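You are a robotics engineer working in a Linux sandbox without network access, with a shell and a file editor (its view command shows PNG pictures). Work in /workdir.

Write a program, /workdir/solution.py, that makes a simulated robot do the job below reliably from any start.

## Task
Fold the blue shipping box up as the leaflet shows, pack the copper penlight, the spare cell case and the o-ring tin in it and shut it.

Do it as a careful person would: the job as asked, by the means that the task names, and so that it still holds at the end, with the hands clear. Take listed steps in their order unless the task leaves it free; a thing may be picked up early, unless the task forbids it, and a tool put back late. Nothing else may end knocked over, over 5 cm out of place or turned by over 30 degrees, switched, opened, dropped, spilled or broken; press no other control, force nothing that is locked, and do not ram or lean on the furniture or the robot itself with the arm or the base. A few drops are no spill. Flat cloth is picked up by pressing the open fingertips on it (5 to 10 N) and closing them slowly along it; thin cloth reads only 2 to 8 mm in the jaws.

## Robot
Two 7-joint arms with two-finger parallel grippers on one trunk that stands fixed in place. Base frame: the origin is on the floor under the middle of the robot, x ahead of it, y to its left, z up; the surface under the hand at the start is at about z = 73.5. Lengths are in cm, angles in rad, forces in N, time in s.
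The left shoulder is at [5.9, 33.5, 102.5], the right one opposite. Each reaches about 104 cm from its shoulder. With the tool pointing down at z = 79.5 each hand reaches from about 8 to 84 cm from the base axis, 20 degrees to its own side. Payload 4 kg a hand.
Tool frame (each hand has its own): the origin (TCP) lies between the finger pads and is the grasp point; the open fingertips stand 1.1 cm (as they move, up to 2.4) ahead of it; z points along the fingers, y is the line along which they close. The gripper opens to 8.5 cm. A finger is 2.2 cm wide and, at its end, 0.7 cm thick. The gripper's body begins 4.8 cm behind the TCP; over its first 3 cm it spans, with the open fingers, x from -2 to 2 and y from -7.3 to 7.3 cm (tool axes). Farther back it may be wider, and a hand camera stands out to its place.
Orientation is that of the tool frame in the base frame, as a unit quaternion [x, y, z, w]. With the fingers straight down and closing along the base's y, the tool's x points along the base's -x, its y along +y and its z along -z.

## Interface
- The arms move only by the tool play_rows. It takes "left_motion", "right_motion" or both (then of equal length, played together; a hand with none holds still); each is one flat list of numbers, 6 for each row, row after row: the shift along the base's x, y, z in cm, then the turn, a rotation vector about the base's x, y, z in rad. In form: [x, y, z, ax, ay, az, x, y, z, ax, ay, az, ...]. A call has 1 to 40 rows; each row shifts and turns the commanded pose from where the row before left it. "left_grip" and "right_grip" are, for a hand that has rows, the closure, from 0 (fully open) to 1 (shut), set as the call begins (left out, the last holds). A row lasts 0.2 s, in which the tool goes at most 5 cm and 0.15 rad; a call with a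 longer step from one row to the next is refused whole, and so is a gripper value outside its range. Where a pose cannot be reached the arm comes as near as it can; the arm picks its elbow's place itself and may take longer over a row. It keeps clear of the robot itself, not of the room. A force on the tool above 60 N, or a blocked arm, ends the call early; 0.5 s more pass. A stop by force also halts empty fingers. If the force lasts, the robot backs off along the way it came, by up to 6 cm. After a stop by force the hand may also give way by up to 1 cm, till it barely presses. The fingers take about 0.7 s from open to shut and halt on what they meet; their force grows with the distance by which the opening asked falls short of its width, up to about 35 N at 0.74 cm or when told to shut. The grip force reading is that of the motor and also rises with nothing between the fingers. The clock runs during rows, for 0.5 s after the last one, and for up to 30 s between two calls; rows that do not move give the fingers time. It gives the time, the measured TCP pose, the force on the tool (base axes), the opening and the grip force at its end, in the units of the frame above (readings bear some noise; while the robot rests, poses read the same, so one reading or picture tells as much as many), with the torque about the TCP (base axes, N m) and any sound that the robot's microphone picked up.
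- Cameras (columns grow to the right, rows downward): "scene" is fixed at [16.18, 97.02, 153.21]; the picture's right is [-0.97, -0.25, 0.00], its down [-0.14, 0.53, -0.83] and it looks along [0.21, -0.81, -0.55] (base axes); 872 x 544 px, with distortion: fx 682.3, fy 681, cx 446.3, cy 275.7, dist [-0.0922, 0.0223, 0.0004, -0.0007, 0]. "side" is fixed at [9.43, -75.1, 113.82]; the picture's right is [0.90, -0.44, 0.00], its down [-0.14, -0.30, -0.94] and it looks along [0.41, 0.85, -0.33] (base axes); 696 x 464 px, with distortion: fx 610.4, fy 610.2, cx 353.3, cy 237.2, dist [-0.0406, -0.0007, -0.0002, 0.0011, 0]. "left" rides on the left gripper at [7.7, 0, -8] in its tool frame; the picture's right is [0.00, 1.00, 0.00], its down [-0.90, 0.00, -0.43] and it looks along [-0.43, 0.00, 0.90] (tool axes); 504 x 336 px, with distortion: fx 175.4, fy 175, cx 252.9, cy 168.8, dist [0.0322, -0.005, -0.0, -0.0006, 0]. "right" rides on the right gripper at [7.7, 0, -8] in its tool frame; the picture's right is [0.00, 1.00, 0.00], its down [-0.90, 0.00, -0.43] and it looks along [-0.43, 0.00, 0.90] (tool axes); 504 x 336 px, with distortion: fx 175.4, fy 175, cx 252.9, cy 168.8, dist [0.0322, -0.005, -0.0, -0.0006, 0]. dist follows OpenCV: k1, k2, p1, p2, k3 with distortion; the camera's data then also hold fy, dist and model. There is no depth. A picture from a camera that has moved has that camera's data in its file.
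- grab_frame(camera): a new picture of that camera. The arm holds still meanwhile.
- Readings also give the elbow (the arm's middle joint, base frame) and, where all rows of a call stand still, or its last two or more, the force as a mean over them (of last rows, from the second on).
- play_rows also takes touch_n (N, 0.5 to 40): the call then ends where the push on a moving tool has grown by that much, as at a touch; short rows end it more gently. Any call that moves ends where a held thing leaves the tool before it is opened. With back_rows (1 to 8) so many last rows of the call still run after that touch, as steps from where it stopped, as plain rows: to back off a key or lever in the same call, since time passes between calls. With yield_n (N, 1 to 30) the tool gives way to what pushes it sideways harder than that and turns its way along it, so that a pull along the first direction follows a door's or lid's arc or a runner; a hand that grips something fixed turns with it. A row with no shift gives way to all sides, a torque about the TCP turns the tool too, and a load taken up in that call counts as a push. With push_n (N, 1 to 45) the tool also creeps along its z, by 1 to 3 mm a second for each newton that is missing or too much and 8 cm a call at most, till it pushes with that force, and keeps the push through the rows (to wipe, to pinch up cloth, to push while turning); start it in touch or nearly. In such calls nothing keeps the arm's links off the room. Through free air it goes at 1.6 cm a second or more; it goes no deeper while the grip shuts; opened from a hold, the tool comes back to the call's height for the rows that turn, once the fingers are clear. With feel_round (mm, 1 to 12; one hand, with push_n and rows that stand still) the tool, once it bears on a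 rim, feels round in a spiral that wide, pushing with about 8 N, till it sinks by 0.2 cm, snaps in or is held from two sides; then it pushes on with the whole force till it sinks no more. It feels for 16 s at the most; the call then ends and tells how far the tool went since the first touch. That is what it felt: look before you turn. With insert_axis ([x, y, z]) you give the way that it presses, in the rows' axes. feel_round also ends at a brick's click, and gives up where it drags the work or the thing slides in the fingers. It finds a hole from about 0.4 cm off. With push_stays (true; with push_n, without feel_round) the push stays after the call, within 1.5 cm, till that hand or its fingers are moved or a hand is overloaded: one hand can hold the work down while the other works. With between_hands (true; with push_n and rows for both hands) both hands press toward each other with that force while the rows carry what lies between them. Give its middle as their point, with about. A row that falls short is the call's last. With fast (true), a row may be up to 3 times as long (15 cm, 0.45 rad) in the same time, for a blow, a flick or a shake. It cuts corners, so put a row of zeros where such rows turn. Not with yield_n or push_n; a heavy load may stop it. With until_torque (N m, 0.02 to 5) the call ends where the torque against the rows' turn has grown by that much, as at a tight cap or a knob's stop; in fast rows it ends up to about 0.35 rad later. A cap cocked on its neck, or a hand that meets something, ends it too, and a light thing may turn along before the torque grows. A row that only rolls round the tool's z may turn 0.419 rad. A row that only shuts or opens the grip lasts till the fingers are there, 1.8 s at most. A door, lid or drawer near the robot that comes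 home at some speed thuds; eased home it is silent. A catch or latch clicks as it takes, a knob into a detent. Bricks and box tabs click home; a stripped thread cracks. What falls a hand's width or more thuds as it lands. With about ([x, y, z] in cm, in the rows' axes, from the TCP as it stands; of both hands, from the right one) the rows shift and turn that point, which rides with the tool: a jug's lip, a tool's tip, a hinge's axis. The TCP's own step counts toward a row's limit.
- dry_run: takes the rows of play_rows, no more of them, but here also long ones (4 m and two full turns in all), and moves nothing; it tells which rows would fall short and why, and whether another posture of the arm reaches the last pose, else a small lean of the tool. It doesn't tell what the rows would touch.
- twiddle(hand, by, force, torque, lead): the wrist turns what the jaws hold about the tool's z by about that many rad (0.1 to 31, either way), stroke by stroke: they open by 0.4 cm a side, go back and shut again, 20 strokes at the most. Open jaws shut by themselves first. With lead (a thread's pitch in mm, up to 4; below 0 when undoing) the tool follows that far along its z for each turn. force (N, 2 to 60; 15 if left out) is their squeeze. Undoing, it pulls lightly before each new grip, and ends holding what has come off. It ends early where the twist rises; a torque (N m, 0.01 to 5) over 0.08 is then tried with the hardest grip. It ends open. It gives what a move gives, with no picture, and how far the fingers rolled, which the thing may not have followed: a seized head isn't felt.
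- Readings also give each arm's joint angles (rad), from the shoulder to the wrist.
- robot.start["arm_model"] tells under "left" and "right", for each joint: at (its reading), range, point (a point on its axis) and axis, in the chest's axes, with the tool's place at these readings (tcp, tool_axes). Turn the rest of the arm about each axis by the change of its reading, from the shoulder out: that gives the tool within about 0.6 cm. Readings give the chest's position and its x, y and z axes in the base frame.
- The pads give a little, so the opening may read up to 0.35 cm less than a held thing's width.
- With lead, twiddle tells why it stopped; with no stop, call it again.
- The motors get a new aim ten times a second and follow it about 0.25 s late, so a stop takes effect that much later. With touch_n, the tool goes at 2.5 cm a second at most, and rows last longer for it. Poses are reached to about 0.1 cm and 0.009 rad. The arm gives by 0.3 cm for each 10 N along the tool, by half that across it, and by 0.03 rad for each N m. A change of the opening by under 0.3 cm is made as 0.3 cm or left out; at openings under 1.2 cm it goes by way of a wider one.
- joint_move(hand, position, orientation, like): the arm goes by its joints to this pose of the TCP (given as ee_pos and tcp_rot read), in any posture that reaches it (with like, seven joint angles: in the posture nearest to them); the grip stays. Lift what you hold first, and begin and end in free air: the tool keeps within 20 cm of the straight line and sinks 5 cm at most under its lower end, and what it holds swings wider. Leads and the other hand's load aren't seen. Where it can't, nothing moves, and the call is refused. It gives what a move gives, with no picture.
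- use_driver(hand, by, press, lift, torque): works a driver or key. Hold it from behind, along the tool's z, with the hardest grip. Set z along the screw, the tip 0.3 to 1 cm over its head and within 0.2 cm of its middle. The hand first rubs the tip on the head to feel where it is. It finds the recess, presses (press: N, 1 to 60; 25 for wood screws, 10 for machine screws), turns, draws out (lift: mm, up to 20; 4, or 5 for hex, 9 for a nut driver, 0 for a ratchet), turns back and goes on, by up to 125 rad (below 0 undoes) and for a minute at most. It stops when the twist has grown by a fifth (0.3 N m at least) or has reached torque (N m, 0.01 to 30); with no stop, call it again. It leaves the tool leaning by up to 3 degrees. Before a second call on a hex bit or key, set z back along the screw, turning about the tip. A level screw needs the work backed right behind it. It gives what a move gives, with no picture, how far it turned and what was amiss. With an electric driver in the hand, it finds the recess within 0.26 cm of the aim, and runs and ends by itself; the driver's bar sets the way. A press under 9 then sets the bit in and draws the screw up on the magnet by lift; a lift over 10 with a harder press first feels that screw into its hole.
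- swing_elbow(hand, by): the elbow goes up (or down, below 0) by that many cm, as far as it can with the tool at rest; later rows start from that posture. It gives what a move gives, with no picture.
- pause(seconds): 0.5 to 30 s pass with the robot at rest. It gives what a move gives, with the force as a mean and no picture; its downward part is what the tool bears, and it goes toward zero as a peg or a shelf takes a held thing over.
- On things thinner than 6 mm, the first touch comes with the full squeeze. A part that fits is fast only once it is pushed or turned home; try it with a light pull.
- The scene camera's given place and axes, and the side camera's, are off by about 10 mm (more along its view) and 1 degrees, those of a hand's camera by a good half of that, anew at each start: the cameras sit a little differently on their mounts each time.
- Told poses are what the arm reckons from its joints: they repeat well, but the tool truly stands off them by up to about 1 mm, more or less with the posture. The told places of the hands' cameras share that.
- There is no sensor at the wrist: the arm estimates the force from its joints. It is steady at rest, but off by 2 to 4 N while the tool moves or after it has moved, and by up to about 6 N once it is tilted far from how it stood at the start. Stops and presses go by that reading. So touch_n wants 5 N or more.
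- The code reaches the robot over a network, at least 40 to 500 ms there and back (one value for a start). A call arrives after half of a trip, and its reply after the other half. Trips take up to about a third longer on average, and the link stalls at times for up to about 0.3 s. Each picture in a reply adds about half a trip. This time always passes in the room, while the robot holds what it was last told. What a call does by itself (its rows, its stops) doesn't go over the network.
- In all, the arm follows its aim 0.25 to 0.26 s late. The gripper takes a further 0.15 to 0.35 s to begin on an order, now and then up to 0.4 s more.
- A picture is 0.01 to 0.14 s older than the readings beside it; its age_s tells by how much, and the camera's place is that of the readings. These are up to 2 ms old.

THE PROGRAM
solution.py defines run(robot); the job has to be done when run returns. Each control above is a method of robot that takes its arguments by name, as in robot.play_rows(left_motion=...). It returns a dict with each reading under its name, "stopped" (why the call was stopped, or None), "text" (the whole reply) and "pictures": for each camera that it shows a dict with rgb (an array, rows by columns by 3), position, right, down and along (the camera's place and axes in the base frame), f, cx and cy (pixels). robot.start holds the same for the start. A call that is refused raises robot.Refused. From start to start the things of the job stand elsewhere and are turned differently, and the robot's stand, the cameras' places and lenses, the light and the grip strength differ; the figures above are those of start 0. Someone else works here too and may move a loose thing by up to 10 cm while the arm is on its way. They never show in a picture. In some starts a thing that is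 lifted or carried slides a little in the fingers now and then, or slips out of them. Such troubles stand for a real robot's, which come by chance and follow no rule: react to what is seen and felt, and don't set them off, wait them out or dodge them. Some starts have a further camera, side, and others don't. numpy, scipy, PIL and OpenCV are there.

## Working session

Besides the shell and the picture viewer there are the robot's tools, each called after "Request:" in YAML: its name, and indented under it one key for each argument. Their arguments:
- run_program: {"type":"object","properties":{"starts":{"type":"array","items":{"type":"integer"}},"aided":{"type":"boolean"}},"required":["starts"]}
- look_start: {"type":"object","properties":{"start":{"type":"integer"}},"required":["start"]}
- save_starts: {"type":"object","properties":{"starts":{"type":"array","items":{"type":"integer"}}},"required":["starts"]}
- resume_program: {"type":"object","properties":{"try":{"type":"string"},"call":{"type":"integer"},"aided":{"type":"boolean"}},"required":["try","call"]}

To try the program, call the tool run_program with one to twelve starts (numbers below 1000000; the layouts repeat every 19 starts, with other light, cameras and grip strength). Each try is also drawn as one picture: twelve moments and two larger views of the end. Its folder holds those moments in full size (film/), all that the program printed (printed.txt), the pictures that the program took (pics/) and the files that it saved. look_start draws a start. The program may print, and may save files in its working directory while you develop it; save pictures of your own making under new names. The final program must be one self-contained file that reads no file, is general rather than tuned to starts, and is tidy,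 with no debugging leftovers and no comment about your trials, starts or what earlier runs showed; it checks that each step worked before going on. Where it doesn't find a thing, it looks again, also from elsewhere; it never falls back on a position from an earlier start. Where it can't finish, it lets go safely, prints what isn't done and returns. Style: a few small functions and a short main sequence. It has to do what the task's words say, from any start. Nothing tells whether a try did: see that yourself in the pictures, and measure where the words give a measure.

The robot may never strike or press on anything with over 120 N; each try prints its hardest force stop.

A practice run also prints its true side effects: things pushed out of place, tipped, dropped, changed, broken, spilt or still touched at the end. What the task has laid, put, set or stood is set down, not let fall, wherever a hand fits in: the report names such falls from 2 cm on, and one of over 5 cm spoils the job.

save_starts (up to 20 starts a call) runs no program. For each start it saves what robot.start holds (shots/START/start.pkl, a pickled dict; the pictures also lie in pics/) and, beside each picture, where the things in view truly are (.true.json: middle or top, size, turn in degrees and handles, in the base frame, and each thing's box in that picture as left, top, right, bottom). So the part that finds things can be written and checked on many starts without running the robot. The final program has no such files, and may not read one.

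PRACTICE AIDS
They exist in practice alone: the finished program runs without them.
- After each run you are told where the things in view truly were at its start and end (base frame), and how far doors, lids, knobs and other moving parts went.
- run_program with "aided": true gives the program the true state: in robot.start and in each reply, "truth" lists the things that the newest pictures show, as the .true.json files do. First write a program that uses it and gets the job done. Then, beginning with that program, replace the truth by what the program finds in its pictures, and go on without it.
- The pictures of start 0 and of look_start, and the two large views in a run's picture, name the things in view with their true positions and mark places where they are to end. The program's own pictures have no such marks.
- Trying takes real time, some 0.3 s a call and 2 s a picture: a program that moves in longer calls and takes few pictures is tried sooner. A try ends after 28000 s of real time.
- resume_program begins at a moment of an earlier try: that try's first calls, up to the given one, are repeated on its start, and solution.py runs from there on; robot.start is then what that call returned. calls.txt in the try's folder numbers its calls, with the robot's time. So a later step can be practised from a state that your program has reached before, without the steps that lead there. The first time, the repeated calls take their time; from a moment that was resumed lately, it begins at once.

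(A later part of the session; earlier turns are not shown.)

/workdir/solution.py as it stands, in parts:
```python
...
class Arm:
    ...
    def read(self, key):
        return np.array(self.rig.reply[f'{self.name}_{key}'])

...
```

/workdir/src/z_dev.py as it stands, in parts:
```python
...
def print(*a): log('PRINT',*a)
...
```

```bash
cd /workdir && cat src/e_*.py
```

```text
# ---------------------------------------------------------------- looking

def survey(rig):
    """Find the blank, true up both hand cameras on its outline, and map the things and the free table."""
    def shape(values):
        rig.arms[0].mount[:], rig.arms[1].mount[:] = values[3:9], values[9:]
        return card_points(values[:3], {})

    for across in (-3, 15, -20):
        rig.set_frame((46, across, 90), 1)
        for arm in rig.arms:
            rig.place_arm(arm, P(arm.side * 17, 6, 29, 90))
        views = rig.look()
        for x, y, z, roll in ((17, 0, 19, 90), (14, -8, 29, 180)):
            rig.hover({arm: P(arm.side * x, y, z, 90 + arm.side * roll) for arm in rig.arms}, z)
            views += rig.look()
        values, met = fit_outline(views, shape, np.r_[search_blank(views), [0] * 12], [10, 10, 30] + [1] * 12)
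        if met > 0.8:
            break
        shape(np.zeros(15))
    else:
        raise Failed('the flat box was not found')
    card = shape(values)
    rig.set_frame(values[:3], 1 if sin(values[2]) > 0 else -1)
    for thing in THINGS:
        seek(rig, thing, views)
    rig.free = free_table(views, card + [thing_points(*item) for item in rig.places.items()])


def observe(rig, *arms):
    """Take pictures and follow any thing that has been moved."""
    views = rig.look(*arms)
    for thing, before in rig.places.items():
        place = find_thing(views, thing, tolerance=0.14)
        doubt = 0.7 * min(view.slant(before) for view in views) ** 2
        if place is not None and doubt < np.hypot(*(place - before)[:2]) < 13:
            rig.places[thing] = place
    return views


def stand_back(rig):
    """Lift both hands to where their cameras overlook the card."""
    rig.move({arm: [arm.raised(20), rig.above(rig.middle() + [0, 15 * arm.side], 20, arm.at[3])] for arm in rig.arms})


def locate(rig, views, folds):
    """Fit the card's pose and the angles of some folds; tells whether its outline was met."""
    rigid = LOCKED_WALL if rig.locked() else {}
    rig.angles.update(rigid)
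    names = [name for name in rig.angles if name not in rigid]
    start = [*rig.pose, *map(rig.angles.get, names)]
    values, met = fit_outline(views, lambda v: rig.card(v[:3], zip(names, v[3:])), start, [3, 3, 9] + [5] * len(names))
    if met > 0.7:
        rig.set_frame(values[:3])
        rig.angles.update((name, angle) for name, angle in zip(names, values[3:]) if name in folds)
    return met > 0.7


def inspect(rig, expected):
    """Stand back and measure the card, trying all angles for the folds that were expected to change."""
    def match(**trial):
        card = rig.card(**trial)
        return sum(view.match(card) for view in views)

    def merit(angles):
        return match(changes=zip(expected, angles)) - np.abs(np.subtract(angles, [*expected.values()])).sum() / 3

    for again in range(3):
        stand_back(rig)
        if again or 'lid' in rig.angles | expected:
            rig.hover({arm: P(*arm.at[:3], rig.ahead()) for arm in rig.arms}, 26 + 2 * again)
        views = observe(rig)
        rig.angles.update(zip(expected, max(product(*(range(0, top + 21, 6) for top in expected.values())), key=merit)))
        if locate(rig, views, expected):
            return
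        rig.angles.update(expected)
        rig.set_frame(fmin(lambda pose: -match(pose=pose), rig.pose, xtol=0.2, ftol=50, disp=False,
                           initial_simplex=rig.pose + np.eye(4, 3) * [5, 5, 15]))
    raise Failed('the box does not look as it should')


def make_room(rig, arm, spot):
    """Send the other hand well to its own side of a place where this one is to work."""
    idle = rig.other(arm)
    if (idle.aim[0][1] - spot[1]) * idle.side < 25:
        idle.move(idle.raised(20), rig.above((44, spot[1] + 28 * idle.side), 22, idle.at[3]))


def overlook(rig, spot):
    """Bring a hand's camera high over a place on the table and look."""
    arm = rig.arms[int(spot[1] < 0)]
    make_room(rig, arm, spot)
    arm.set_fingers(6.5)
    rig.hover({arm: rig.above((spot[0] - 3, spot[1]), 25, rig.ahead())}, 25)
    return rig.look(arm)


def seek(rig, thing, views):
    """Find a thing in the views, or else look for it where it last was and all over the table."""
    place = find_thing(views, thing)
    for spot in (rig.places.get(thing, rig.middle()), *product((44, 32, 56), (18, -18))):
        if place is None:
            place = find_thing(overlook(rig, spot), thing)
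    if place is None:
        raise Failed(f'the {thing.name} was not found')
    rig.places[thing] = place


def check_place(rig, arm):
    """See from above that the card is still where it was."""
    view, card = observe(rig, arm)[0], rig.card()
    points = np.vstack(card)[view.outline(card)]
    off = np.abs(view.misses(points)) * np.linalg.norm(points - view.data['position'], axis=1) / view.data['f'] > 0.7
    if off.sum() > 0.4 * off.size + 10:
        raise Failed('the box has moved')


# ---------------------------------------------------------------- handling the things

def others(rig, thing):
    return [thing_points(other, place) for other, place in rig.places.items() if other is not thing]


def grasp_pose(rig, arm, thing, bay=None):
    """A grip across the thing's middle, with fingers and camera away from what stands near.
    In a bay, the thing may be turned any way that fits it."""
    def crowding(free, probes, need):
        points = np.array([tcp + rotation.apply(probes) for tcp, rotation in map(arm.to_base, poses)])
        room = sample(clearance(free) - clearance(~free), (points[..., 1::-1] - GRID[0, 0, ::-1]) / CELL)
        return np.maximum(need - room, 0).sum(1)

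    place = rig.places[thing]
    along = rig.mirror * (place[2] - rig.pose[2])
    bearings = along + np.arange(0, 360, 180 if bay is None and thing.length > thing.width else 15)
    poses = [rig.above(place, GRIP_HEIGHT, bearing) for bearing in bearings]
    twist = np.abs(wrap(bearings - arm.middle()))
    cost = twist / 60 + 100 * (twist > 150)
    cost += crowding(rig.free & ~footprint(others(rig, thing) + standing(rig.card())),
                     [(0, 4, 0), (0, -4, 0), (0, 6.5, 0), (0, -6.5, 0), (9, 0, 0)], 2)
    if bay is not None:
        cost += 4 * crowding(bay, [(*corner, 0) for corner in thing_points(thing, np.zeros(3))], 0.5)
    return poses[cost.argmin()]


def holds(arm, thing):
    return abs(arm.read('width') - thing.width) < 0.8


def let_go(arm, width):
    arm.move(width=width, wait=4)
    arm.move(arm.raised(12))


def lower(arm, height):
    """Go down to a height, or till the fingers or what they hold rest on something; gives the way left."""
    with suppress(Failed):
        arm.move(at_height(arm.at, height + 0.7), step=0.5, touch_n=9)
        arm.move(at_height(arm.at, height), step=0.3)
    return arm.at[2] - height


def pick_up(rig, thing):
    """Come over a thing till it is seen under the hand, and take it; gives the arm."""
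    for _ in range(6):
        place, boxed = rig.places[thing], in_tray(rig, thing, margin=1.5)
        arm = max(rig.arms, key=lambda arm: (arm.reaches(place), arm.side * (place[1] - rig.middle()[1])))
        make_room(rig, arm, place)
        pose, opening = grasp_pose(rig, arm, thing), thing.width + (0.9 if boxed else 2.2)
        rig.hover({arm: pose}, 20)
        arm.approach(at_height(pose, 9), width=opening)
        seek(rig, thing, observe(rig, arm))
        pose = grasp_pose(rig, arm, thing)
        if np.hypot(*(pose - arm.at)[:2]) > 2 or arm.at[2] > 10:
            continue
        pose[3] = arm.at[3] + (wrap(pose[3] - arm.at[3], 180) if thing.length > thing.width else 0)
        arm.move(at_height(pose, 5.5))
        if lower(arm, GRIP_HEIGHT + CARD * boxed) < 0.6 + 2 * boxed:
            arm.move(width=thing.width, grip=1, wait=4)
            arm.move(arm.raised(arm.at[2] + 1.5))
            if holds(arm, thing):
                return arm
        let_go(arm, opening)
    raise Failed(f'the {thing.name} could not be picked up')


def carry(rig, arm, thing, path, boxed=False):
    """Take the held thing along a path and set it down at its end; if that is barred, it is put back."""
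    def check_grip():
        if not holds(arm, thing):
            raise Failed(f'the {thing.name} slipped out')

    done = [arm.raised(path[0][2])]
    try:
        for pose in path:
            arm.approach(done[-1], pose)
            done.append(pose)
            check_grip()
        if boxed:
            check_place(rig, arm)
        gap = lower(arm, GRIP_HEIGHT + CARD * boxed - 0.15)
        check_grip()
        if gap > 1.6:
            raise Failed(f'the place for the {thing.name} is not free')
    except Failed:
        if holds(arm, thing):
            arm.move(*reversed(done))
            lower(arm, GRIP_HEIGHT - 0.15)
        raise
    finally:
        let_go(arm, thing.width + 0.9)
        rig.places[thing][:2] = arm.aim[0][:2]
        seek(rig, thing, rig.look(arm))


# ---------------------------------------------------------------- arranging the table

def sideways_path(rig):
    """The card's poses on its way to lie across the robot's front, amid the free table."""
    sweepable = rig.free | (np.cumsum(rig.free, axis=0) == 0) & rig.free.any(0)
    score = (10 * np.minimum(clearance(sweepable), 24) + 5 * np.minimum(clearance(rig.free), 16.5)
             + ndimage.distance_transform_edt(sweepable, (1.5 * CELL, CELL)) - 0.3 * np.abs(GRID[..., 0] - 44))
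    start = np.r_[rig.middle(), rig.pose[2]]
    centred = np.r_[GRID.reshape(-1, 2)[np.where(rig.free, score, 0).argmax()], start[2]]
    turned = centred + [0, 0, wrap(90 * rig.mirror - start[2])]
    path = np.vstack([np.linspace(a, b, int(np.linalg.norm((b - a) / [1.2, 1.2, 4.5])) + 2)[1:]
                      for a, b in ((start, centred), (centred, turned))])
    return path - rig.offset() * np.c_[cos(path[:, 2]), sin(path[:, 2]), 0 * path[:, 2]]


def work_area(rig):
    """Where the card will sweep and where the fingers work round it."""
    def lane(pose, xs, ys):
        return np.array([(x, y) for x in xs for y in ys]) @ axes(pose[2], rig.mirror)[:2, :2].T + pose[:2]

    path = sideways_path(rig)
    swept = footprint([points for pose in [rig.pose, *path] for points in rig.card(pose)])
    middle = rig.offset()
    lanes = [lane(path[-1], (middle + 5, middle + 10), (-17, 17)), lane(path[-1], (middle, middle + 21), (-4, 4))]
    if not rig.locked():
        lanes += [lane(rig.pose, (-4, 4), (-18, 0)), lane(path[-1], (-13, 13), (-18, 18)), lane(path[-1], (-21, 0), (-6, 6))]
    return (clearance(~swept) < 1.2) | footprint(lanes)


def in_the_way(rig):
    area = clearance(work_area(rig)) > 0.8
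    return [thing for thing in THINGS if (footprint([thing_points(thing, rig.places[thing])]) & area).any()
            and not in_tray(rig, thing, margin=1.5)]


def put_aside(rig, thing):
    """Set a thing down on the nearest roomy place outside the work area."""
    bay = rig.free & ~work_area(rig) & (clearance(~footprint(others(rig, thing))) > 2)
    arm = pick_up(rig, thing)
    score = np.minimum(clearance(bay), thing.length / 2 + 2.5) - 0.03 * np.linalg.norm(GRID - rig.places[thing][:2], axis=2)
    spot = GRID.reshape(-1, 2)[(score + 9 * arm.reaches(GRID)).argmax()]
    make_room(rig, arm, spot)
    rig.places[thing][:2] = spot
    carry(rig, arm, thing, [at_height(grasp_pose(rig, arm, thing, bay), GRIP_HEIGHT + 3)])


def side_arm(rig, s):
    """The arm that works on a side wall."""
    return rig.front if (cos(rig.pose[2]) > -0.15) == (s == FAR) else rig.back


def slide_card(rig, path):
    """Take the card by its standing side and slide it through a row of poses."""
    def grip(z):
        return P(0, -9.3, z, 0 if arm is rig.front else 180)

    arm = side_arm(rig, FAR)
    make_room(rig, arm, path[-1])
    rig.hover({arm: grip(7)}, 10)
    arm.approach(grip(7), width=4.5)
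    check_place(rig, arm)
    arm.move(grip(2.2))
    arm.move(width=CARD, grip=1, wait=4)
    plan = []
    for pose in path:
        rig.set_frame(pose)
        plan.append(arm.to_base(grip(2.35)))
    try:
        rig.play({arm: plan})
    finally:
        rig.set_frame(rig.pose)
        let_go(arm, 4.5)


def arrange(rig):
    """Keep the work area clear, and the card, once it has a side to be taken by, in the middle of it."""
    for _ in range(9):
        things, path = in_the_way(rig), sideways_path(rig)
        if things:
            put_aside(rig, things[0])
        elif len(path) > 5 and rig.angles.get(('side', FAR), 0) > 60:
            slide_card(rig, path)
            inspect(rig, {})
        else:
            return
    raise Failed('there is no room to work')


# ---------------------------------------------------------------- folding

def pressing(x, y, camera, lean, top=CARD):
    """The shut fingers on the card, leaning away from the other hand."""
    return P(x, y, top, camera, lean, (FINGER * cos(camera), FINGER * sin(camera)))


def begin(rig, arm, start, press, depth=1.7):
    """See from above that the card is still in place; then one hand goes to its start and the other holds the card."""
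    holder = rig.other(arm)
    for each in rig.arms:
        each.set_fingers(0)
    rig.hover({arm: start, holder: press}, 12)
    check_place(rig, arm)
    if in_the_way(rig):
        raise Failed('something lies in the way')
    rig.move({arm: [start], holder: [at_height(press, press[2] + 1.2)]}, wait=1)
    for each in rig.arms:
        each.aim = each.measured()
    # A pressing arm shoves away from its shoulder; make it lean against the working hand instead.
    shoulder = rig.to_work(holder.shoulder)
    brace = 0.3 * depth * unit(shoulder[:2] - press[:2]) + 0.3 * unit(start[:2] - press[:2])
    holder.move(press, press + P(*brace, -depth, 0), step=0.7)
    if holder.force()[2] < 10:
        raise Failed('the holding hand found nothing to press on')


class Hinge:
    """Poses of a shut hand whose fingers' narrow side faces a crease from outside."""

    def __init__(self, x, y, bearing):
        self.point, self.bearing = np.array([x, y]), bearing
        self.outward = np.array([cos(bearing), sin(bearing)])

    def at(self, out, z, lean=0):
        return P(*self.point + out * self.outward, z, self.bearing, lean * self.outward, -FINGER * self.outward)

    def arc(self, angle, radius, lean=0):
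        return self.at(radius * cos(angle), radius * sin(angle), lean)

    def against(self, angle, radius, lean=0):
        """Touching the outer face of the panel as it stands at an angle."""
        return self.at(radius * cos(angle) + CARD / 2 * sin(angle), 0.2 + radius * sin(angle) - CARD / 2 * cos(angle), lean)


def lift_edge(arm, hinge, length):
    """Press on a flat panel's edge, so that friction takes it up along its arc."""
    arm.move(hinge.at(length + 0.8, -0.15), hinge.at(length - 0.9, -0.15), step=0.5)
    arm.move(*[hinge.arc(angle, length - np.interp(angle, (0, 15, 40, 60), (0.95, 1.1, 1.1, 0.8)))
               for angle in (0, 2, 5, 9, 15, 22, 30, 40, 50, 60)])


def crease(rig, arm, press, hinge, length, over, seconds=3, lean=0):
    """Lift a panel and bend it well past its angle, since it springs back."""
    def pose(angle):
        return hinge.against(angle, length - 1.2, np.interp(angle, (60, 120), (0, lean)))

    begin(rig, arm, hinge.at(length + 0.9, 0.6), press)
    lift_edge(arm, hinge, length)
    arm.move(*map(pose, np.linspace(75, over, 7)), wait=5 * seconds)
    arm.move(*map(pose, np.linspace(over - 20, 60, 5)), hinge.at(length - 1, length))


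def fold_side(rig, s):
    arm = side_arm(rig, s)
    holder = rig.other(arm)
    camera = holder.middle() + np.clip(wrap(-90 * s - holder.middle()), -145, 145)
    crease(rig, arm, pressing(0, -3 * s, camera, (0, -20 * s)), Hinge(0, 9.15 * s, 90 * s), 4.85, 150, 12)


def fold_ear(rig, s, e):
    """Sweep the ear round with the fingertip low and level, which keeps its side wall upright."""
    def pose(angle):
        behind, radius = np.array([e * sin(angle), s * cos(angle)]), np.interp(angle, (-30, 0, 60), (5.6, 4.6, 4.2))
        return P(e * (5.83 + radius * cos(angle)), s * (9.4 - radius * sin(angle)), 1.1, 90 * s,
                 6 * behind, -np.clip(behind * [0.8, 2 * FINGER], -FINGER, FINGER))

    arm = rig.back if e > 0 else rig.front
    begin(rig, arm, pose(-30), pressing(-9 * e, 0, 90 + 90 * e, (-15 * e, 0)), 1.1)
    arm.move(*map(pose, np.linspace(0, 155, 8)), step=1.2, wait=8)
    arm.move(pose(130), pose(100), pose(60), step=1.5)


def crease_inner_wall(rig):
    crease(rig, rig.front, pressing(-7.7, 0, 0, (28, 0)), Hinge(-10.95, 0, 180), 5.35, 132, 5, lean=20)


ROLL = ((-7.2, 3.9, 3, 42), (-6.9, 3.9, 4.4, 42), (-6.7, 2.4, 4.4, 42), (-6.5, 1.5, 3.9, 42),
        (-6.5, 1.4, 3.1, 38), (-6.5, 1.8, 2.3, 26), (-6.45, 2, 1.6, 12))


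def raise_front_wall(rig):
    """Stand the front wall up in the half open fingers and roll the inner wall over the ears."""
    arm, hinge = rig.front, Hinge(-6.15, 0, 180)

    def fork(x, z, width, lean=-42):
        return P(x, -2.5, z, -90, (lean, -10), (-width / 2, 0))

    begin(rig, arm, hinge.at(9, 0.6), pressing(4.3, 1, 90, (15, 15)))
    arm.move(hinge.at(5.9, 0.2), step=1)
    lift_edge(arm, hinge, 5.0)
    arm.move(hinge.against(75, 3.6), hinge.against(85, 3.6), hinge.against(60, 3.8), hinge.at(6, 4), hinge.at(9, 10))
    arm.approach(fork(-14, 10, 1.5), fork(-14, 3, 1.5), fork(-12, 2, 1.5), width=1.5)
    arm.move(*[fork(-6.15 - 5 * cos(angle) - np.interp(angle, (36, 80), (1, 0)), 5 * sin(angle) - 0.95, 1.5)
               for angle in (36, 50, 60, 70, 78)], step=0.8)
    try:
        for x, z, width, lean in ROLL:
            arm.move(fork(x, z, width, -lean), width=width, step=0.3, wait=1)
        lock_tabs(rig)
    finally:
        let_go(arm, 8)
    seat_tabs(rig)


def lock_tabs(rig):
    """Press on the double wall, pinching and easing it till the tabs click into the floor."""
    def pinch(x):
        return P(x, -2.5, 1.5, -90, (0, -10))

    def press(z):
        return P(-5.5, 4, z, 90, (0, 12), (0, FINGER))

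    rig.front.move(pinch(-5.8), width=1.2, step=0.5, wait=4)
    rig.back.approach(rig.back.raised(9), press(9), press(6.5))
    for z in (3.2, 2.9, 2.7, 2.5):
        rig.back.move(press(4.3), press(z), step=0.3, wait=3)
        for width in (0.8, 1.2):
            rig.front.move(width=width, wait=7)
        if rig.locked():
            break
    rig.back.move(press(7), P(0, 7, 11, 90), P(18, 4, 12, 90))
    if not rig.locked():
        raise Failed('the tabs did not click')
    rig.angles.update({('side', NEAR): 91, ('side', FAR): 91})
    rig.front.move(width=0.8, wait=4)
    rig.front.move(pinch(-5.8 - SHIFT), step=1.2)
    rig.set_frame([*rig.to_base(np.array([-SHIFT, 0, 0]))[:2], rig.pose[2]])


def seat_tabs(rig):
    """Bear on the double wall for a while, so that its tabs sink right home."""
    begin(rig, rig.back, rig.back.at, P(-5.8, 0, 5.2, 180))
    rig.front.move(wait=35, push_n=44)
    rig.front.approach(rig.front.raised(12))


def fold_wing(rig, s):
    crease(rig, rig.back, pressing(14, -2 * s, 180, (-20, 0)), Hinge(17.8, 8.68 * s, 90 * s), 4.1, 165)


def fold_flap(rig):
    crease(rig, rig.back, pressing(14, 0, 180, (-20, 0)), Hinge(22.27, 0, 0), 4.05, 150)


def steady(rig, start):
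    """Hold the tray by the top of its front wall."""
    begin(rig, rig.back, start, Hinge(-5.6, 0, 180).at(0, 5.2, 25), 1)


def raise_back_wall(rig):
    """Lift the lid by its end, reach under it and push the back wall upright."""
    arm, lid, wall = rig.back, Hinge(10.95, 0, 0), Hinge(6.3, 0, 0)
    steady(rig, lid.at(13.7, 0.6))
    arm.move(lid.at(12.35, -0.1), lid.at(10.45, -0.1), step=0.5)
    arm.move(*[lid.arc(angle, 10.4) for angle in (5, 12, 20, 30, 40)], lid.arc(50, 10.6), lid.arc(60, 10.7), step=1.2)
    arm.move(lid.arc(50, 11.5), lid.arc(30, 13), lid.arc(15, 11, 45), step=2)
    arm.move(*[lid.arc(angle, 8.8, 45) for angle in (18, 30, 45, 55, 66)], lid.arc(62, 2, 45), step=1.2)
    arm.move(*[wall.arc(*stage) for stage in ((30, 4.9, 45), (45, 4.5, 45), (60, 4.2, 40), (75, 4, 35), (92, 3.8, 30))],
             step=0.8, wait=15)
    arm.move(wall.at(5.7, 3, 45), wall.at(13.7, 6, 45), wall.at(14, 10), step=1.5)


# ---------------------------------------------------------------- packing and shutting

def way_round(rig, arm):
    """Waypoints that lead the hand, as it stands, past the open lid."""
    (x, y), camera = arm.at[:2], arm.at[3]
    for side in (np.sign(y), -np.sign(y)):
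        lane = side * max(16, 10.5 - 10 * side * sin(camera))
        path = [P(along, lane, CARRY_HEIGHT, camera) for along in (22, 12, 2) if along < x - 3]
        if x < 22 or all(arm.reaches(rig.to_base(pose[:3])) for pose in path):
            break
    return path


def in_tray(rig, thing, margin=0):
    """Whether a thing lies in the tray, clear of where the lid's wings and flap go."""
    points = thing_points(thing, rig.places[thing])
    x, y, _ = rig.to_work(np.c_[points, 0 * points[:, 0]]).T
    return rig.locked() and max(-4.6 - x.min(), x.max() - 6.8, np.abs(y).max() - 8.4) < margin


def packed(rig, thing):
    return in_tray(rig, thing) and np.hypot(*rig.above(rig.places[thing], 0, 0)[:2] - thing.slot) < 2.3


def pack(rig, thing):
    arm = pick_up(rig, thing)
    make_room(rig, arm, rig.pose)
    carry(rig, arm, thing, [*way_round(rig, arm), P(*thing.slot, CARRY_HEIGHT, -90)], boxed=True)


def shut(rig):
    """Swing the lid over, tuck its flap in behind the front wall and press it home."""
    def lid(wall, angle):
        slope = wall + angle
        x = 6.15 + 4.8 * cos(wall) + 9.8 * cos(slope) + CARD / 2 * sin(slope)
        z = CARD / 2 + 4.8 * sin(wall) + 9.8 * sin(slope) - CARD / 2 * cos(slope)
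        return Hinge(0, 0, 0).at(x, z, np.interp(slope, (60, 110), (35, 20)))

    def flap(x, z):
        return Hinge(0, 0, 180).at(-x, z, 30)

    steady(rig, Hinge(0, 0, 0).at(21, 11, 35))
    rest = np.array([rig.angles['back'], rig.angles['lid']])
    rig.back.move(lid(*rest - [15, 7]))
    stages = np.maximum(rest, [(45, 25), (60, 35), (80, 40), (86, 50), (86, 60), (86, 68)])
    rig.back.move(*[lid(*stage) for stage in stages], step=1.2)
    rig.front.move(flap(-5.8, 5.7), flap(-7.5, 5.9), flap(-7.3, 7.2), flap(-6, 6.9), flap(-4.35, 6.3), step=0.7)
    rig.back.move(lid(87, 73), step=0.6)
    rig.front.move(flap(-4.8, 6.1), step=0.6)
    rig.back.move(lid(88, 80), step=0.6)
    rig.front.move(flap(-9, 6.2), step=1)
    rig.back.move(lid(90, 85), lid(90, 90), lid(90, 94), step=0.5, wait=75)
    rig.back.move(rig.back.raised(6.5), step=0.12)


def is_shut(rig):
    return rig.angles['back'] > 80 and rig.angles['back'] + rig.angles['lid'] > 169


# ---------------------------------------------------------------- the job

def attempt(rig, what, step, good, expected):
    """Do a step and look at the outcome, up to four times."""
    for _ in range(4):
        try:
            step()
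        except Failed as trouble:
            print(f'{what}: {trouble}')
        inspect(rig, expected)
        if good():
            return
    raise Failed(f'could not {what}')


def fold(rig, what, step, expected, least=None):
    """Make a fold; it has worked when the first expected angle stays above the least, or else when tabs have clicked."""
    def work():
        arrange(rig)
        step(rig)

    attempt(rig, what, work, lambda: rig.angles[next(iter(expected))] > least if least else rig.locked(), expected)


def fold_up(rig):
    for s in (FAR, NEAR):
        fold(rig, 'fold a side up', partial(fold_side, s=s), {('side', s): 85}, 76)
    for e in (-1, 1):
        for s in (NEAR, FAR):
            fold(rig, 'fold an ear in', partial(fold_ear, s=s, e=e), {('ear', s, e): 90}, 65)
    fold(rig, 'crease the inner wall', crease_inner_wall, {'inner': 72}, 50)
    fold(rig, 'lock the front wall', raise_front_wall, {'front': 90})
    for s in (NEAR, FAR):
        fold(rig, 'fold a lid wing', partial(fold_wing, s=s), {('wing', s): 92}, 86)
    fold(rig, 'fold the lid flap', fold_flap, {'flap': 80}, 68)
    fold(rig, 'raise the back wall', raise_back_wall, {'back': 44, 'lid': 24}, 30)


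def run(robot):
    rig = Rig(robot)
    try:
        survey(rig)
        fold_up(rig)
        for thing in THINGS * 2:
            if not packed(rig, thing):
                attempt(rig, f'pack the {thing.name}', partial(pack, rig, thing), partial(packed, rig, thing), {})
        attempt(rig, 'shut the lid', partial(shut, rig), partial(is_shut, rig), {'back': 88, 'lid': 92})
    except (Failed, robot.Refused) as trouble:
        print(f'The box is not packed and shut: {trouble}')
        with suppress(Failed, robot.Refused):
            rig.move({arm: [arm.raised(20)] for arm in rig.arms})
```

```bash
cd /workdir && cat src/[a-y]_*.py | cmp - solution.py && python3 -m py_compile solution.py && (python3 -m pyflakes solution.py 2>/dev/null || true) && python3 - <<'E'
import ast,collections,re
src=open('solution.py').read()
t=ast.parse(src)
names=[n.name for n in ast.walk(t) if isinstance(n,(ast.FunctionDef,ast.ClassDef))]+[x.id for n in t.body if isinstance(n,ast.Assign) for tg in n.targets for x in ast.walk(tg) if isinstance(x,ast.Name)]
for n in set(names):
    if len(re.findall(r'\b'+n+r'\b',src))<2: print('unused',n)
print([l for l in src.splitlines() if 'truth' in l or 'open(' in l])
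print(max(map(len,src.splitlines())))
E
cp solution.py keep/v069.py; ls runs | tail -5
```

```text
unused run
[]
126
064_start56
065_start54
066_start54
067_start54
068_start47
```

Request:
run_program:
  starts: [114,118,101,103]

```text
start 114: the program ran to its end; ended at 800 s after 322 calls; force stops 0; side effects: none; picture: runs/069_start114/film.png
truly, at the start (base frame, cm): blue shipping box middle [45.1, 3.6, 73.6], turned -109.0 degrees; copper penlight middle [46.0, 21.4, 74.5], turned 96.0 degrees; blue shipping box inside top [45.3, 3.5, 73.8], turned -109.0 degrees; spare cell case middle [56.2, -19.9, 74.4], turned 113.0 degrees; o-ring tin middle [32.2, -21.8, 74.4], turned 18.0 degrees; blue shipping box left side middle [48.9, 14.5, 73.6], turned to 0.0 degrees (shut 90.0, open 0.0); yellow fuse middle [50.5, 34.5, 75.6], turned -90.0 degrees; blue shipping box left front ear middle [40.6, 17.3, 73.6], turned to -0.0 degrees (shut 90.0, open 0.0); blue shipping box left back ear middle [57.0, 11.7, 73.6], turned to 0.0 degrees (shut 90.0, open 0.0); fuse stand middle [50.5, 34.5, 74.2], turned -90.0 degrees; pack cell middle [37.6, 35.8, 77.1], turned -90.0 degrees; pack cell middle [33.4, 35.8, 77.1], turned -90.0 degrees; spacer sleeve middle [46.0, 41.5, 75.8], turned -90.0 degrees; blue shipping box right back ear middle [49.4, -10.1, 73.6], turned to 0.0 degrees (shut 90.0, open 0.0); pack cell middle [37.6, 40.0, 77.1], turned -90.0 degrees; blue shipping box right lid wing middle [57.7, -11.8, 73.6], turned to 0.0 degrees (shut 90.0, open 0.0)
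truly, at the end (base frame, cm): blue shipping box middle [43.3, 9.5, 73.6], turned -179.0 degrees; copper penlight middle [41.7, 5.7, 74.8], turned 98.0 degrees; blue shipping box inside top [43.3, 9.3, 73.8], turned -179.0 degrees; spare cell case middle [39.6, 10.6, 74.7], turned 92.0 degrees; o-ring tin middle [47.9, 10.1, 74.7], turned -10.0 degrees; blue shipping box wall top middle [43.1, 15.3, 78.5], turned to 89.2 degrees (shut 90.0, open 0.0); blue shipping box lid middle [43.3, 8.7, 78.4], turned to 92.6 degrees (shut 90.0, open 0.0); blue shipping box lid flap middle [43.1, 14.5, 76.5], turned to 87.0 degrees (shut 90.0, open 0.0); blue shipping box inner wall middle [43.1, 14.9, 76.1], turned to 89.9 degrees (shut 90.0, open 0.0); blue shipping box front wall middle [43.1, 15.6, 76.1], turned to 89.4 degrees (shut 90.0, open 0.0); blue shipping box left front ear middle [49.4, 15.5, 76.1], turned to 89.6 degrees (shut 90.0, open 0.0); blue shipping box right front ear middle [36.9, 15.1, 76.1], turned to 89.6 degrees (shut 90.0, open 0.0); blue shipping box left lid wing middle [51.9, 9.2, 76.7], turned to 91.1 degrees (shut 90.0, open 0.0); blue shipping box right lid wing middle [34.6, 8.8, 76.7], turned to 89.7 degrees (shut 90.0, open 0.0); blue shipping box left side middle [52.4, 9.7, 76.1], turned to 89.7 degrees (shut 90.0, open 0.0); blue shipping box right side middle [34.1, 9.2, 76.1], turned to 89.7 degrees (shut 90.0, open 0.0)
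truly, parts that move: blue shipping box left side turns from 90 (shut) to 0 (open) degrees: 0 at the start, 0 to 142.2 on the way, 89.7 at the end; blue shipping box left front ear turns from 90 (shut) to 0 (open) degrees: -0 at the start, -17 to 156.3 on the way, 89.6 at the end; blue shipping box left back ear turns from 90 (shut) to 0 (open) degrees: 0 at the start, -17 to 157 on the way, 86 at the end; blue shipping box right back ear turns from 90 (shut) to 0 (open) degrees: 0 at the start, -18 to 159.5 on the way, 87.5 at the end; blue shipping box right lid wing turns from 90 (shut) to 0 (open) degrees: 0 at the start, 0 to 158.8 on the way, 89.7 at the end; blue shipping box front wall turns from 90 (shut) to 0 (open) degrees: -0 at the start, -0.1 to 91.9 on the way, 89.4 at the end; blue shipping box wall top turns from 90 (shut) to 0 (open) degrees: -0 at the start, -0 to 91.6 on the way, 89.2 at the end; blue shipping box inner wall turns from 90 (shut) to 0 (open) degrees: -0 at the start, -0.3 to 136.4 on the way, 89.9 at the end

start 118: the program ran to its end; ended at 804 s after 358 calls; force stops 0; side effects: none; picture: runs/069_start118/film.png
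truly, at the start (base frame, cm): blue shipping box middle [46.2, 1.9, 73.6], turned -94.0 degrees; copper penlight middle [34.2, 19.3, 74.5], turned -62.0 degrees; blue shipping box inside top [46.4, 1.9, 73.8], turned -94.0 degrees; spare cell case middle [56.2, -22.8, 74.4], turned -79.0 degrees; o-ring tin middle [38.6, -18.1, 74.4], turned 132.0 degrees; blue shipping box left back ear middle [55.5, 12.8, 73.6], turned to 0.0 degrees (shut 90.0, open 0.0); blue shipping box left side middle [47.0, 13.4, 73.6], turned to 0.0 degrees (shut 90.0, open 0.0); blue shipping box left lid wing middle [63.8, 11.1, 73.6], turned to 0.0 degrees (shut 90.0, open 0.0); blue shipping box left front ear middle [38.3, 14.0, 73.6], turned to -0.0 degrees (shut 90.0, open 0.0); yellow fuse middle [50.5, 34.5, 75.6], turned -90.0 degrees; blue shipping box back wall middle [54.7, 1.3, 73.6], turned to -0.0 degrees (shut 90.0, open 0.0); ribbed parts rest middle [45.0, -36.5, 74.1], turned -90.0 degrees; burnt board middle [55.5, -36.5, 74.9], turned -90.0 degrees; lamp thumb nut middle [46.5, -50.0, 82.3], turned -90.0 degrees; fuse stand middle [50.5, 34.5, 74.2], turned -90.0 degrees; blue shipping box lid middle [62.8, 0.7, 73.6], turned to -0.0 degrees (shut 90.0, open 0.0)
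truly, at the end (base frame, cm): blue shipping box middle [43.2, 9.1, 73.6], turned -178.0 degrees; copper penlight middle [41.7, 5.2, 74.8], turned -80.0 degrees; blue shipping box inside top [43.2, 8.9, 73.8], turned -178.0 degrees; spare cell case middle [40.0, 10.0, 74.7], turned -88.0 degrees; o-ring tin middle [48.4, 9.6, 74.7], turned 103.0 degrees; blue shipping box wall top middle [43.1, 14.9, 78.5], turned to 89.3 degrees (shut 90.0, open 0.0); blue shipping box lid middle [43.3, 8.4, 78.4], turned to 93.5 degrees (shut 90.0, open 0.0); blue shipping box lid flap middle [43.1, 14.1, 76.3], turned to 86.2 degrees (shut 90.0, open 0.0); blue shipping box inner wall middle [43.1, 14.6, 76.1], turned to 89.8 degrees (shut 90.0, open 0.0); blue shipping box front wall middle [43.1, 15.3, 76.1], turned to 89.4 degrees (shut 90.0, open 0.0); blue shipping box left front ear middle [49.3, 15.1, 76.1], turned to 89.6 degrees (shut 90.0, open 0.0); blue shipping box right front ear middle [36.8, 14.7, 76.1], turned to 89.6 degrees (shut 90.0, open 0.0); blue shipping box left lid wing middle [51.9, 8.9, 76.6], turned to 90.9 degrees (shut 90.0, open 0.0); blue shipping box right lid wing middle [34.6, 8.4, 76.6], turned to 90.0 degrees (shut 90.0, open 0.0); blue shipping box left side middle [52.4, 9.4, 76.1], turned to 89.6 degrees (shut 90.0, open 0.0); blue shipping box right side middle [34.1, 8.8, 76.1], turned to 89.6 degrees (shut 90.0, open 0.0)
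truly, parts that move: blue shipping box left back ear turns from 90 (shut) to 0 (open) degrees: 0 at the start, -19.6 to 159.4 on the way, 86.8 at the end; blue shipping box left side turns from 90 (shut) to 0 (open) degrees: 0 at the start, 0 to 143.1 on the way, 89.6 at the end; blue shipping box left lid wing turns from 90 (shut) to 0 (open) degrees: 0 at the start, 0 to 161.1 on the way, 90.9 at the end; blue shipping box left front ear turns from 90 (shut) to 0 (open) degrees: -0 at the start, -19.7 to 158.6 on the way, 89.6 at the end; blue shipping box back wall turns from 90 (shut) to 0 (open) degrees: -0 at the start, -0.9 to 90.6 on the way, 87.4 at the end; blue shipping box lid turns from 90 (shut) to 0 (open) degrees: -0 at the start, -0.1 to 93.5 on the way, 93.5 at the end; blue shipping box front wall turns from 90 (shut) to 0 (open) degrees: -0 at the start, -0.1 to 91.9 on the way, 89.4 at the end; blue shipping box wall top turns from 90 (shut) to 0 (open) degrees: -0 at the start, -0 to 90.8 on the way, 89.3 at the end
pack the spare cell case: the spare cell case slipped out

start 101: the program ran to its end; ended at 848 s after 367 calls; force stops 0; side effects: none; picture: runs/069_start101/film.png
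truly, at the start (base frame, cm): blue shipping box middle [50.8, 3.2, 73.6], turned -123.0 degrees; copper penlight middle [56.7, 22.5, 74.5], turned 31.0 degrees; blue shipping box inside top [51.0, 3.1, 73.8], turned -123.0 degrees; spare cell case middle [55.0, -21.2, 74.4], turned 101.0 degrees; o-ring tin middle [69.7, -28.1, 74.4], turned 164.0 degrees; blue shipping box right back ear middle [51.7, -11.1, 73.6], turned to 0.0 degrees (shut 90.0, open 0.0); blue shipping box right lid wing middle [59.3, -14.7, 73.6], turned to 0.0 degrees (shut 90.0, open 0.0); blue shipping box wall top middle [41.3, 9.4, 73.6], turned to -0.0 degrees (shut 90.0, open 0.0); blue shipping box front wall middle [43.6, 7.9, 73.6], turned to -0.0 degrees (shut 90.0, open 0.0); blue shipping box inner wall middle [39.1, 10.8, 73.6], turned to -0.0 degrees (shut 90.0, open 0.0); blue shipping box right side middle [44.5, -6.5, 73.6], turned to 0.0 degrees (shut 90.0, open 0.0); blue shipping box left front ear middle [49.7, 17.7, 73.6], turned to -0.0 degrees (shut 90.0, open 0.0); ribbed parts rest middle [50.0, -36.5, 74.1], turned -90.0 degrees; burnt board middle [60.5, -36.5, 74.9], turned -90.0 degrees; blue shipping box left side middle [57.1, 12.9, 73.6], turned to 0.0 degrees (shut 90.0, open 0.0); blue shipping box back wall middle [58.0, -1.4, 73.6], turned to -0.0 degrees (shut 90.0, open 0.0)
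truly, at the end (base frame, cm): blue shipping box middle [45.4, 9.2, 73.6], turned -179.0 degrees; copper penlight middle [43.5, 5.3, 74.8], turned 93.0 degrees; blue shipping box inside top [45.4, 9.1, 73.8], turned -179.0 degrees; spare cell case middle [42.2, 10.3, 74.7], turned 90.0 degrees; o-ring tin middle [50.4, 9.5, 74.7], turned 12.0 degrees; blue shipping box wall top middle [45.3, 15.1, 78.5], turned to 87.9 degrees (shut 90.0, open 0.0); blue shipping box lid middle [45.4, 8.5, 78.4], turned to 93.4 degrees (shut 90.0, open 0.0); blue shipping box lid flap middle [45.3, 14.3, 76.3], turned to 86.2 degrees (shut 90.0, open 0.0); blue shipping box inner wall middle [45.3, 14.7, 76.1], turned to 91.2 degrees (shut 90.0, open 0.0); blue shipping box front wall middle [45.3, 15.4, 76.1], turned to 89.4 degrees (shut 90.0, open 0.0); blue shipping box right front ear middle [39.1, 15.0, 76.1], turned to 89.6 degrees (shut 90.0, open 0.0); blue shipping box left front ear middle [51.6, 15.2, 76.1], turned to 89.6 degrees (shut 90.0, open 0.0); blue shipping box left lid wing middle [54.1, 8.9, 76.6], turned to 90.5 degrees (shut 90.0, open 0.0); blue shipping box right lid wing middle [36.7, 8.7, 76.6], turned to 89.6 degrees (shut 90.0, open 0.0); blue shipping box right side middle [36.2, 9.1, 76.1], turned to 89.6 degrees (shut 90.0, open 0.0); blue shipping box left side middle [54.5, 9.3, 76.1], turned to 89.6 degrees (shut 90.0, open 0.0)
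truly, parts that move: blue shipping box right back ear turns from 90 (shut) to 0 (open) degrees: 0 at the start, -19 to 157.2 on the way, 85.5 at the end; blue shipping box right lid wing turns from 90 (shut) to 0 (open) degrees: 0 at the start, 0 to 158.9 on the way, 89.6 at the end; blue shipping box wall top turns from 90 (shut) to 0 (open) degrees: -0 at the start, -0 to 90.1 on the way, 87.9 at the end; blue shipping box front wall turns from 90 (shut) to 0 (open) degrees: -0 at the start, -0.1 to 92.5 on the way, 89.4 at the end; blue shipping box inner wall turns from 90 (shut) to 0 (open) degrees: -0 at the start, -0 to 138.2 on the way, 91.2 at the end; blue shipping box right side turns from 90 (shut) to 0 (open) degrees: 0 at the start, 0 to 142.9 on the way, 89.6 at the end; blue shipping box left front ear turns from 90 (shut) to 0 (open) degrees: -0 at the start, -15 to 159.4 on the way, 89.6 at the end; blue shipping box left side turns from 90 (shut) to 0 (open) degrees: 0 at the start, 0 to 141.7 on the way, 89.6 at the end
lock the front wall: the tabs did not click

start 103: the program ran to its end; ended at 880 s after 337 calls; force stops 0; side effects: none; picture: runs/069_start103/film.png
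truly, at the start (base frame, cm): blue shipping box middle [36.0, 1.2, 73.6], turned -93.0 degrees; copper penlight middle [51.9, 26.6, 74.5], turned -28.0 degrees; blue shipping box inside top [36.2, 1.1, 73.8], turned -93.0 degrees; spare cell case middle [53.7, -16.6, 74.4], turned 51.0 degrees; o-ring tin middle [25.7, -17.3, 74.4], turned -113.0 degrees; yellow fuse middle [45.5, 39.5, 75.6], turned -90.0 degrees; blue shipping box left back ear middle [45.1, 12.3, 73.6], turned to 0.0 degrees (shut 90.0, open 0.0); burnt board middle [50.5, -31.5, 74.9], turned -90.0 degrees; blue shipping box left lid wing middle [53.4, 10.8, 73.6], turned to 0.0 degrees (shut 90.0, open 0.0); fuse stand middle [45.5, 39.5, 74.2], turned -90.0 degrees; blue shipping box left side middle [36.6, 12.7, 73.6], turned to 0.0 degrees (shut 90.0, open 0.0); lamp thumb nut middle [41.5, -45.0, 82.3], turned -90.0 degrees; blue shipping box right lid wing middle [52.4, -10.1, 73.6], turned to 0.0 degrees (shut 90.0, open 0.0); ribbed parts rest middle [40.0, -31.5, 74.1], turned -90.0 degrees; blue shipping box right back ear middle [44.0, -10.8, 73.6], turned to 0.0 degrees (shut 90.0, open 0.0); pack cell middle [32.6, 40.8, 77.1], turned -90.0 degrees
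truly, at the end (base frame, cm): blue shipping box middle [39.1, 14.1, 73.6], turned -179.0 degrees; copper penlight middle [37.6, 10.3, 74.8], turned 95.0 degrees; blue shipping box inside top [39.1, 13.9, 73.8], turned -179.0 degrees; spare cell case middle [35.8, 15.1, 74.7], turned 91.0 degrees; o-ring tin middle [44.1, 14.5, 74.7], turned -142.0 degrees; blue shipping box wall top middle [39.0, 20.0, 78.5], turned to 89.0 degrees (shut 90.0, open 0.0); blue shipping box lid middle [39.1, 13.4, 78.3], turned to 94.0 degrees (shut 90.0, open 0.0); blue shipping box lid flap middle [39.0, 19.1, 76.2], turned to 85.6 degrees (shut 90.0, open 0.0); blue shipping box inner wall middle [39.0, 19.6, 76.1], turned to 90.1 degrees (shut 90.0, open 0.0); blue shipping box front wall middle [39.0, 20.3, 76.1], turned to 89.4 degrees (shut 90.0, open 0.0); blue shipping box left front ear middle [45.2, 20.1, 76.0], turned to 89.6 degrees (shut 90.0, open 0.0); blue shipping box right front ear middle [32.8, 19.8, 76.0], turned to 89.6 degrees (shut 90.0, open 0.0); blue shipping box left lid wing middle [47.8, 13.8, 76.5], turned to 91.7 degrees (shut 90.0, open 0.0); blue shipping box right lid wing middle [30.5, 13.4, 76.5], turned to 90.7 degrees (shut 90.0, open 0.0); blue shipping box left side middle [48.3, 14.3, 76.1], turned to 90.3 degrees (shut 90.0, open 0.0); blue shipping box right side middle [30.0, 13.9, 76.1], turned to 90.3 degrees (shut 90.0, open 0.0)
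truly, parts that move: blue shipping box left back ear turns from 90 (shut) to 0 (open) degrees: 0 at the start, -21.7 to 157.2 on the way, 86.7 at the end; blue shipping box left lid wing turns from 90 (shut) to 0 (open) degrees: 0 at the start, 0 to 161.7 on the way, 91.7 at the end; blue shipping box left side turns from 90 (shut) to 0 (open) degrees: 0 at the start, 0 to 143.9 on the way, 90.3 at the end; blue shipping box right lid wing turns from 90 (shut) to 0 (open) degrees: 0 at the start, 0 to 160 on the way, 90.7 at the end; blue shipping box right back ear turns from 90 (shut) to 0 (open) degrees: 0 at the start, -21.5 to 158.1 on the way, 90 at the end; blue shipping box left front ear turns from 90 (shut) to 0 (open) degrees: -0 at the start, -21.7 to 158.3 on the way, 89.6 at the end; blue shipping box back wall turns from 90 (shut) to 0 (open) degrees: -0 at the start, -1.2 to 90.6 on the way, 87.5 at the end; blue shipping box front wall turns from 90 (shut) to 0 (open) degrees: -0 at the start, -0 to 92 on the way, 89.4 at the end
```

View /workdir/runs/069_start101/film.png

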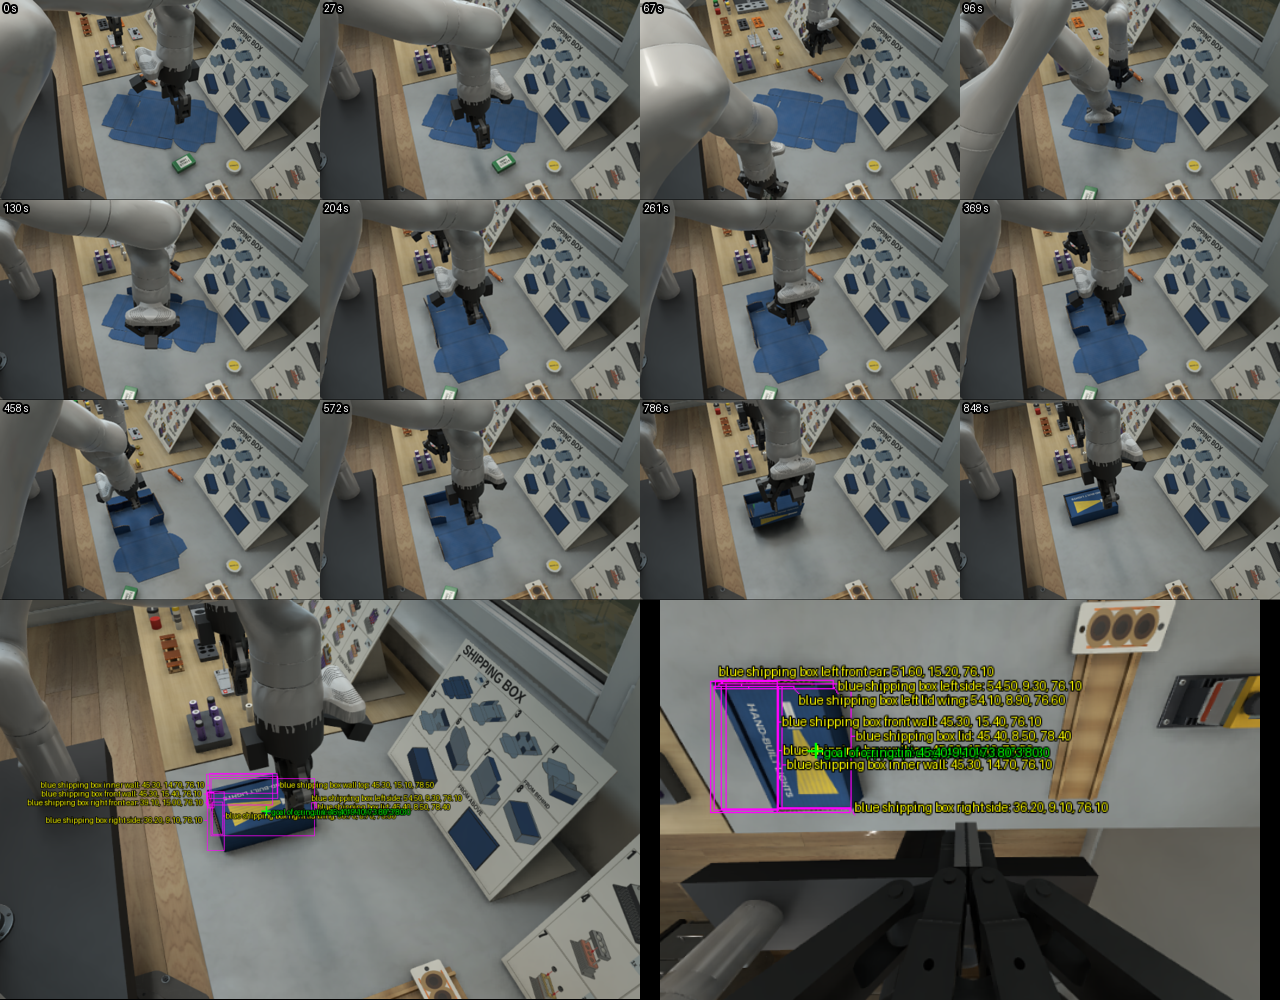

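```bash
cd /workdir; ls runs/069_start101; grep -n -i "click" runs/069_start*/calls.txt | head -20
```

```text
calls.txt
film
film.png
pics
printed.txt
solution.py
```

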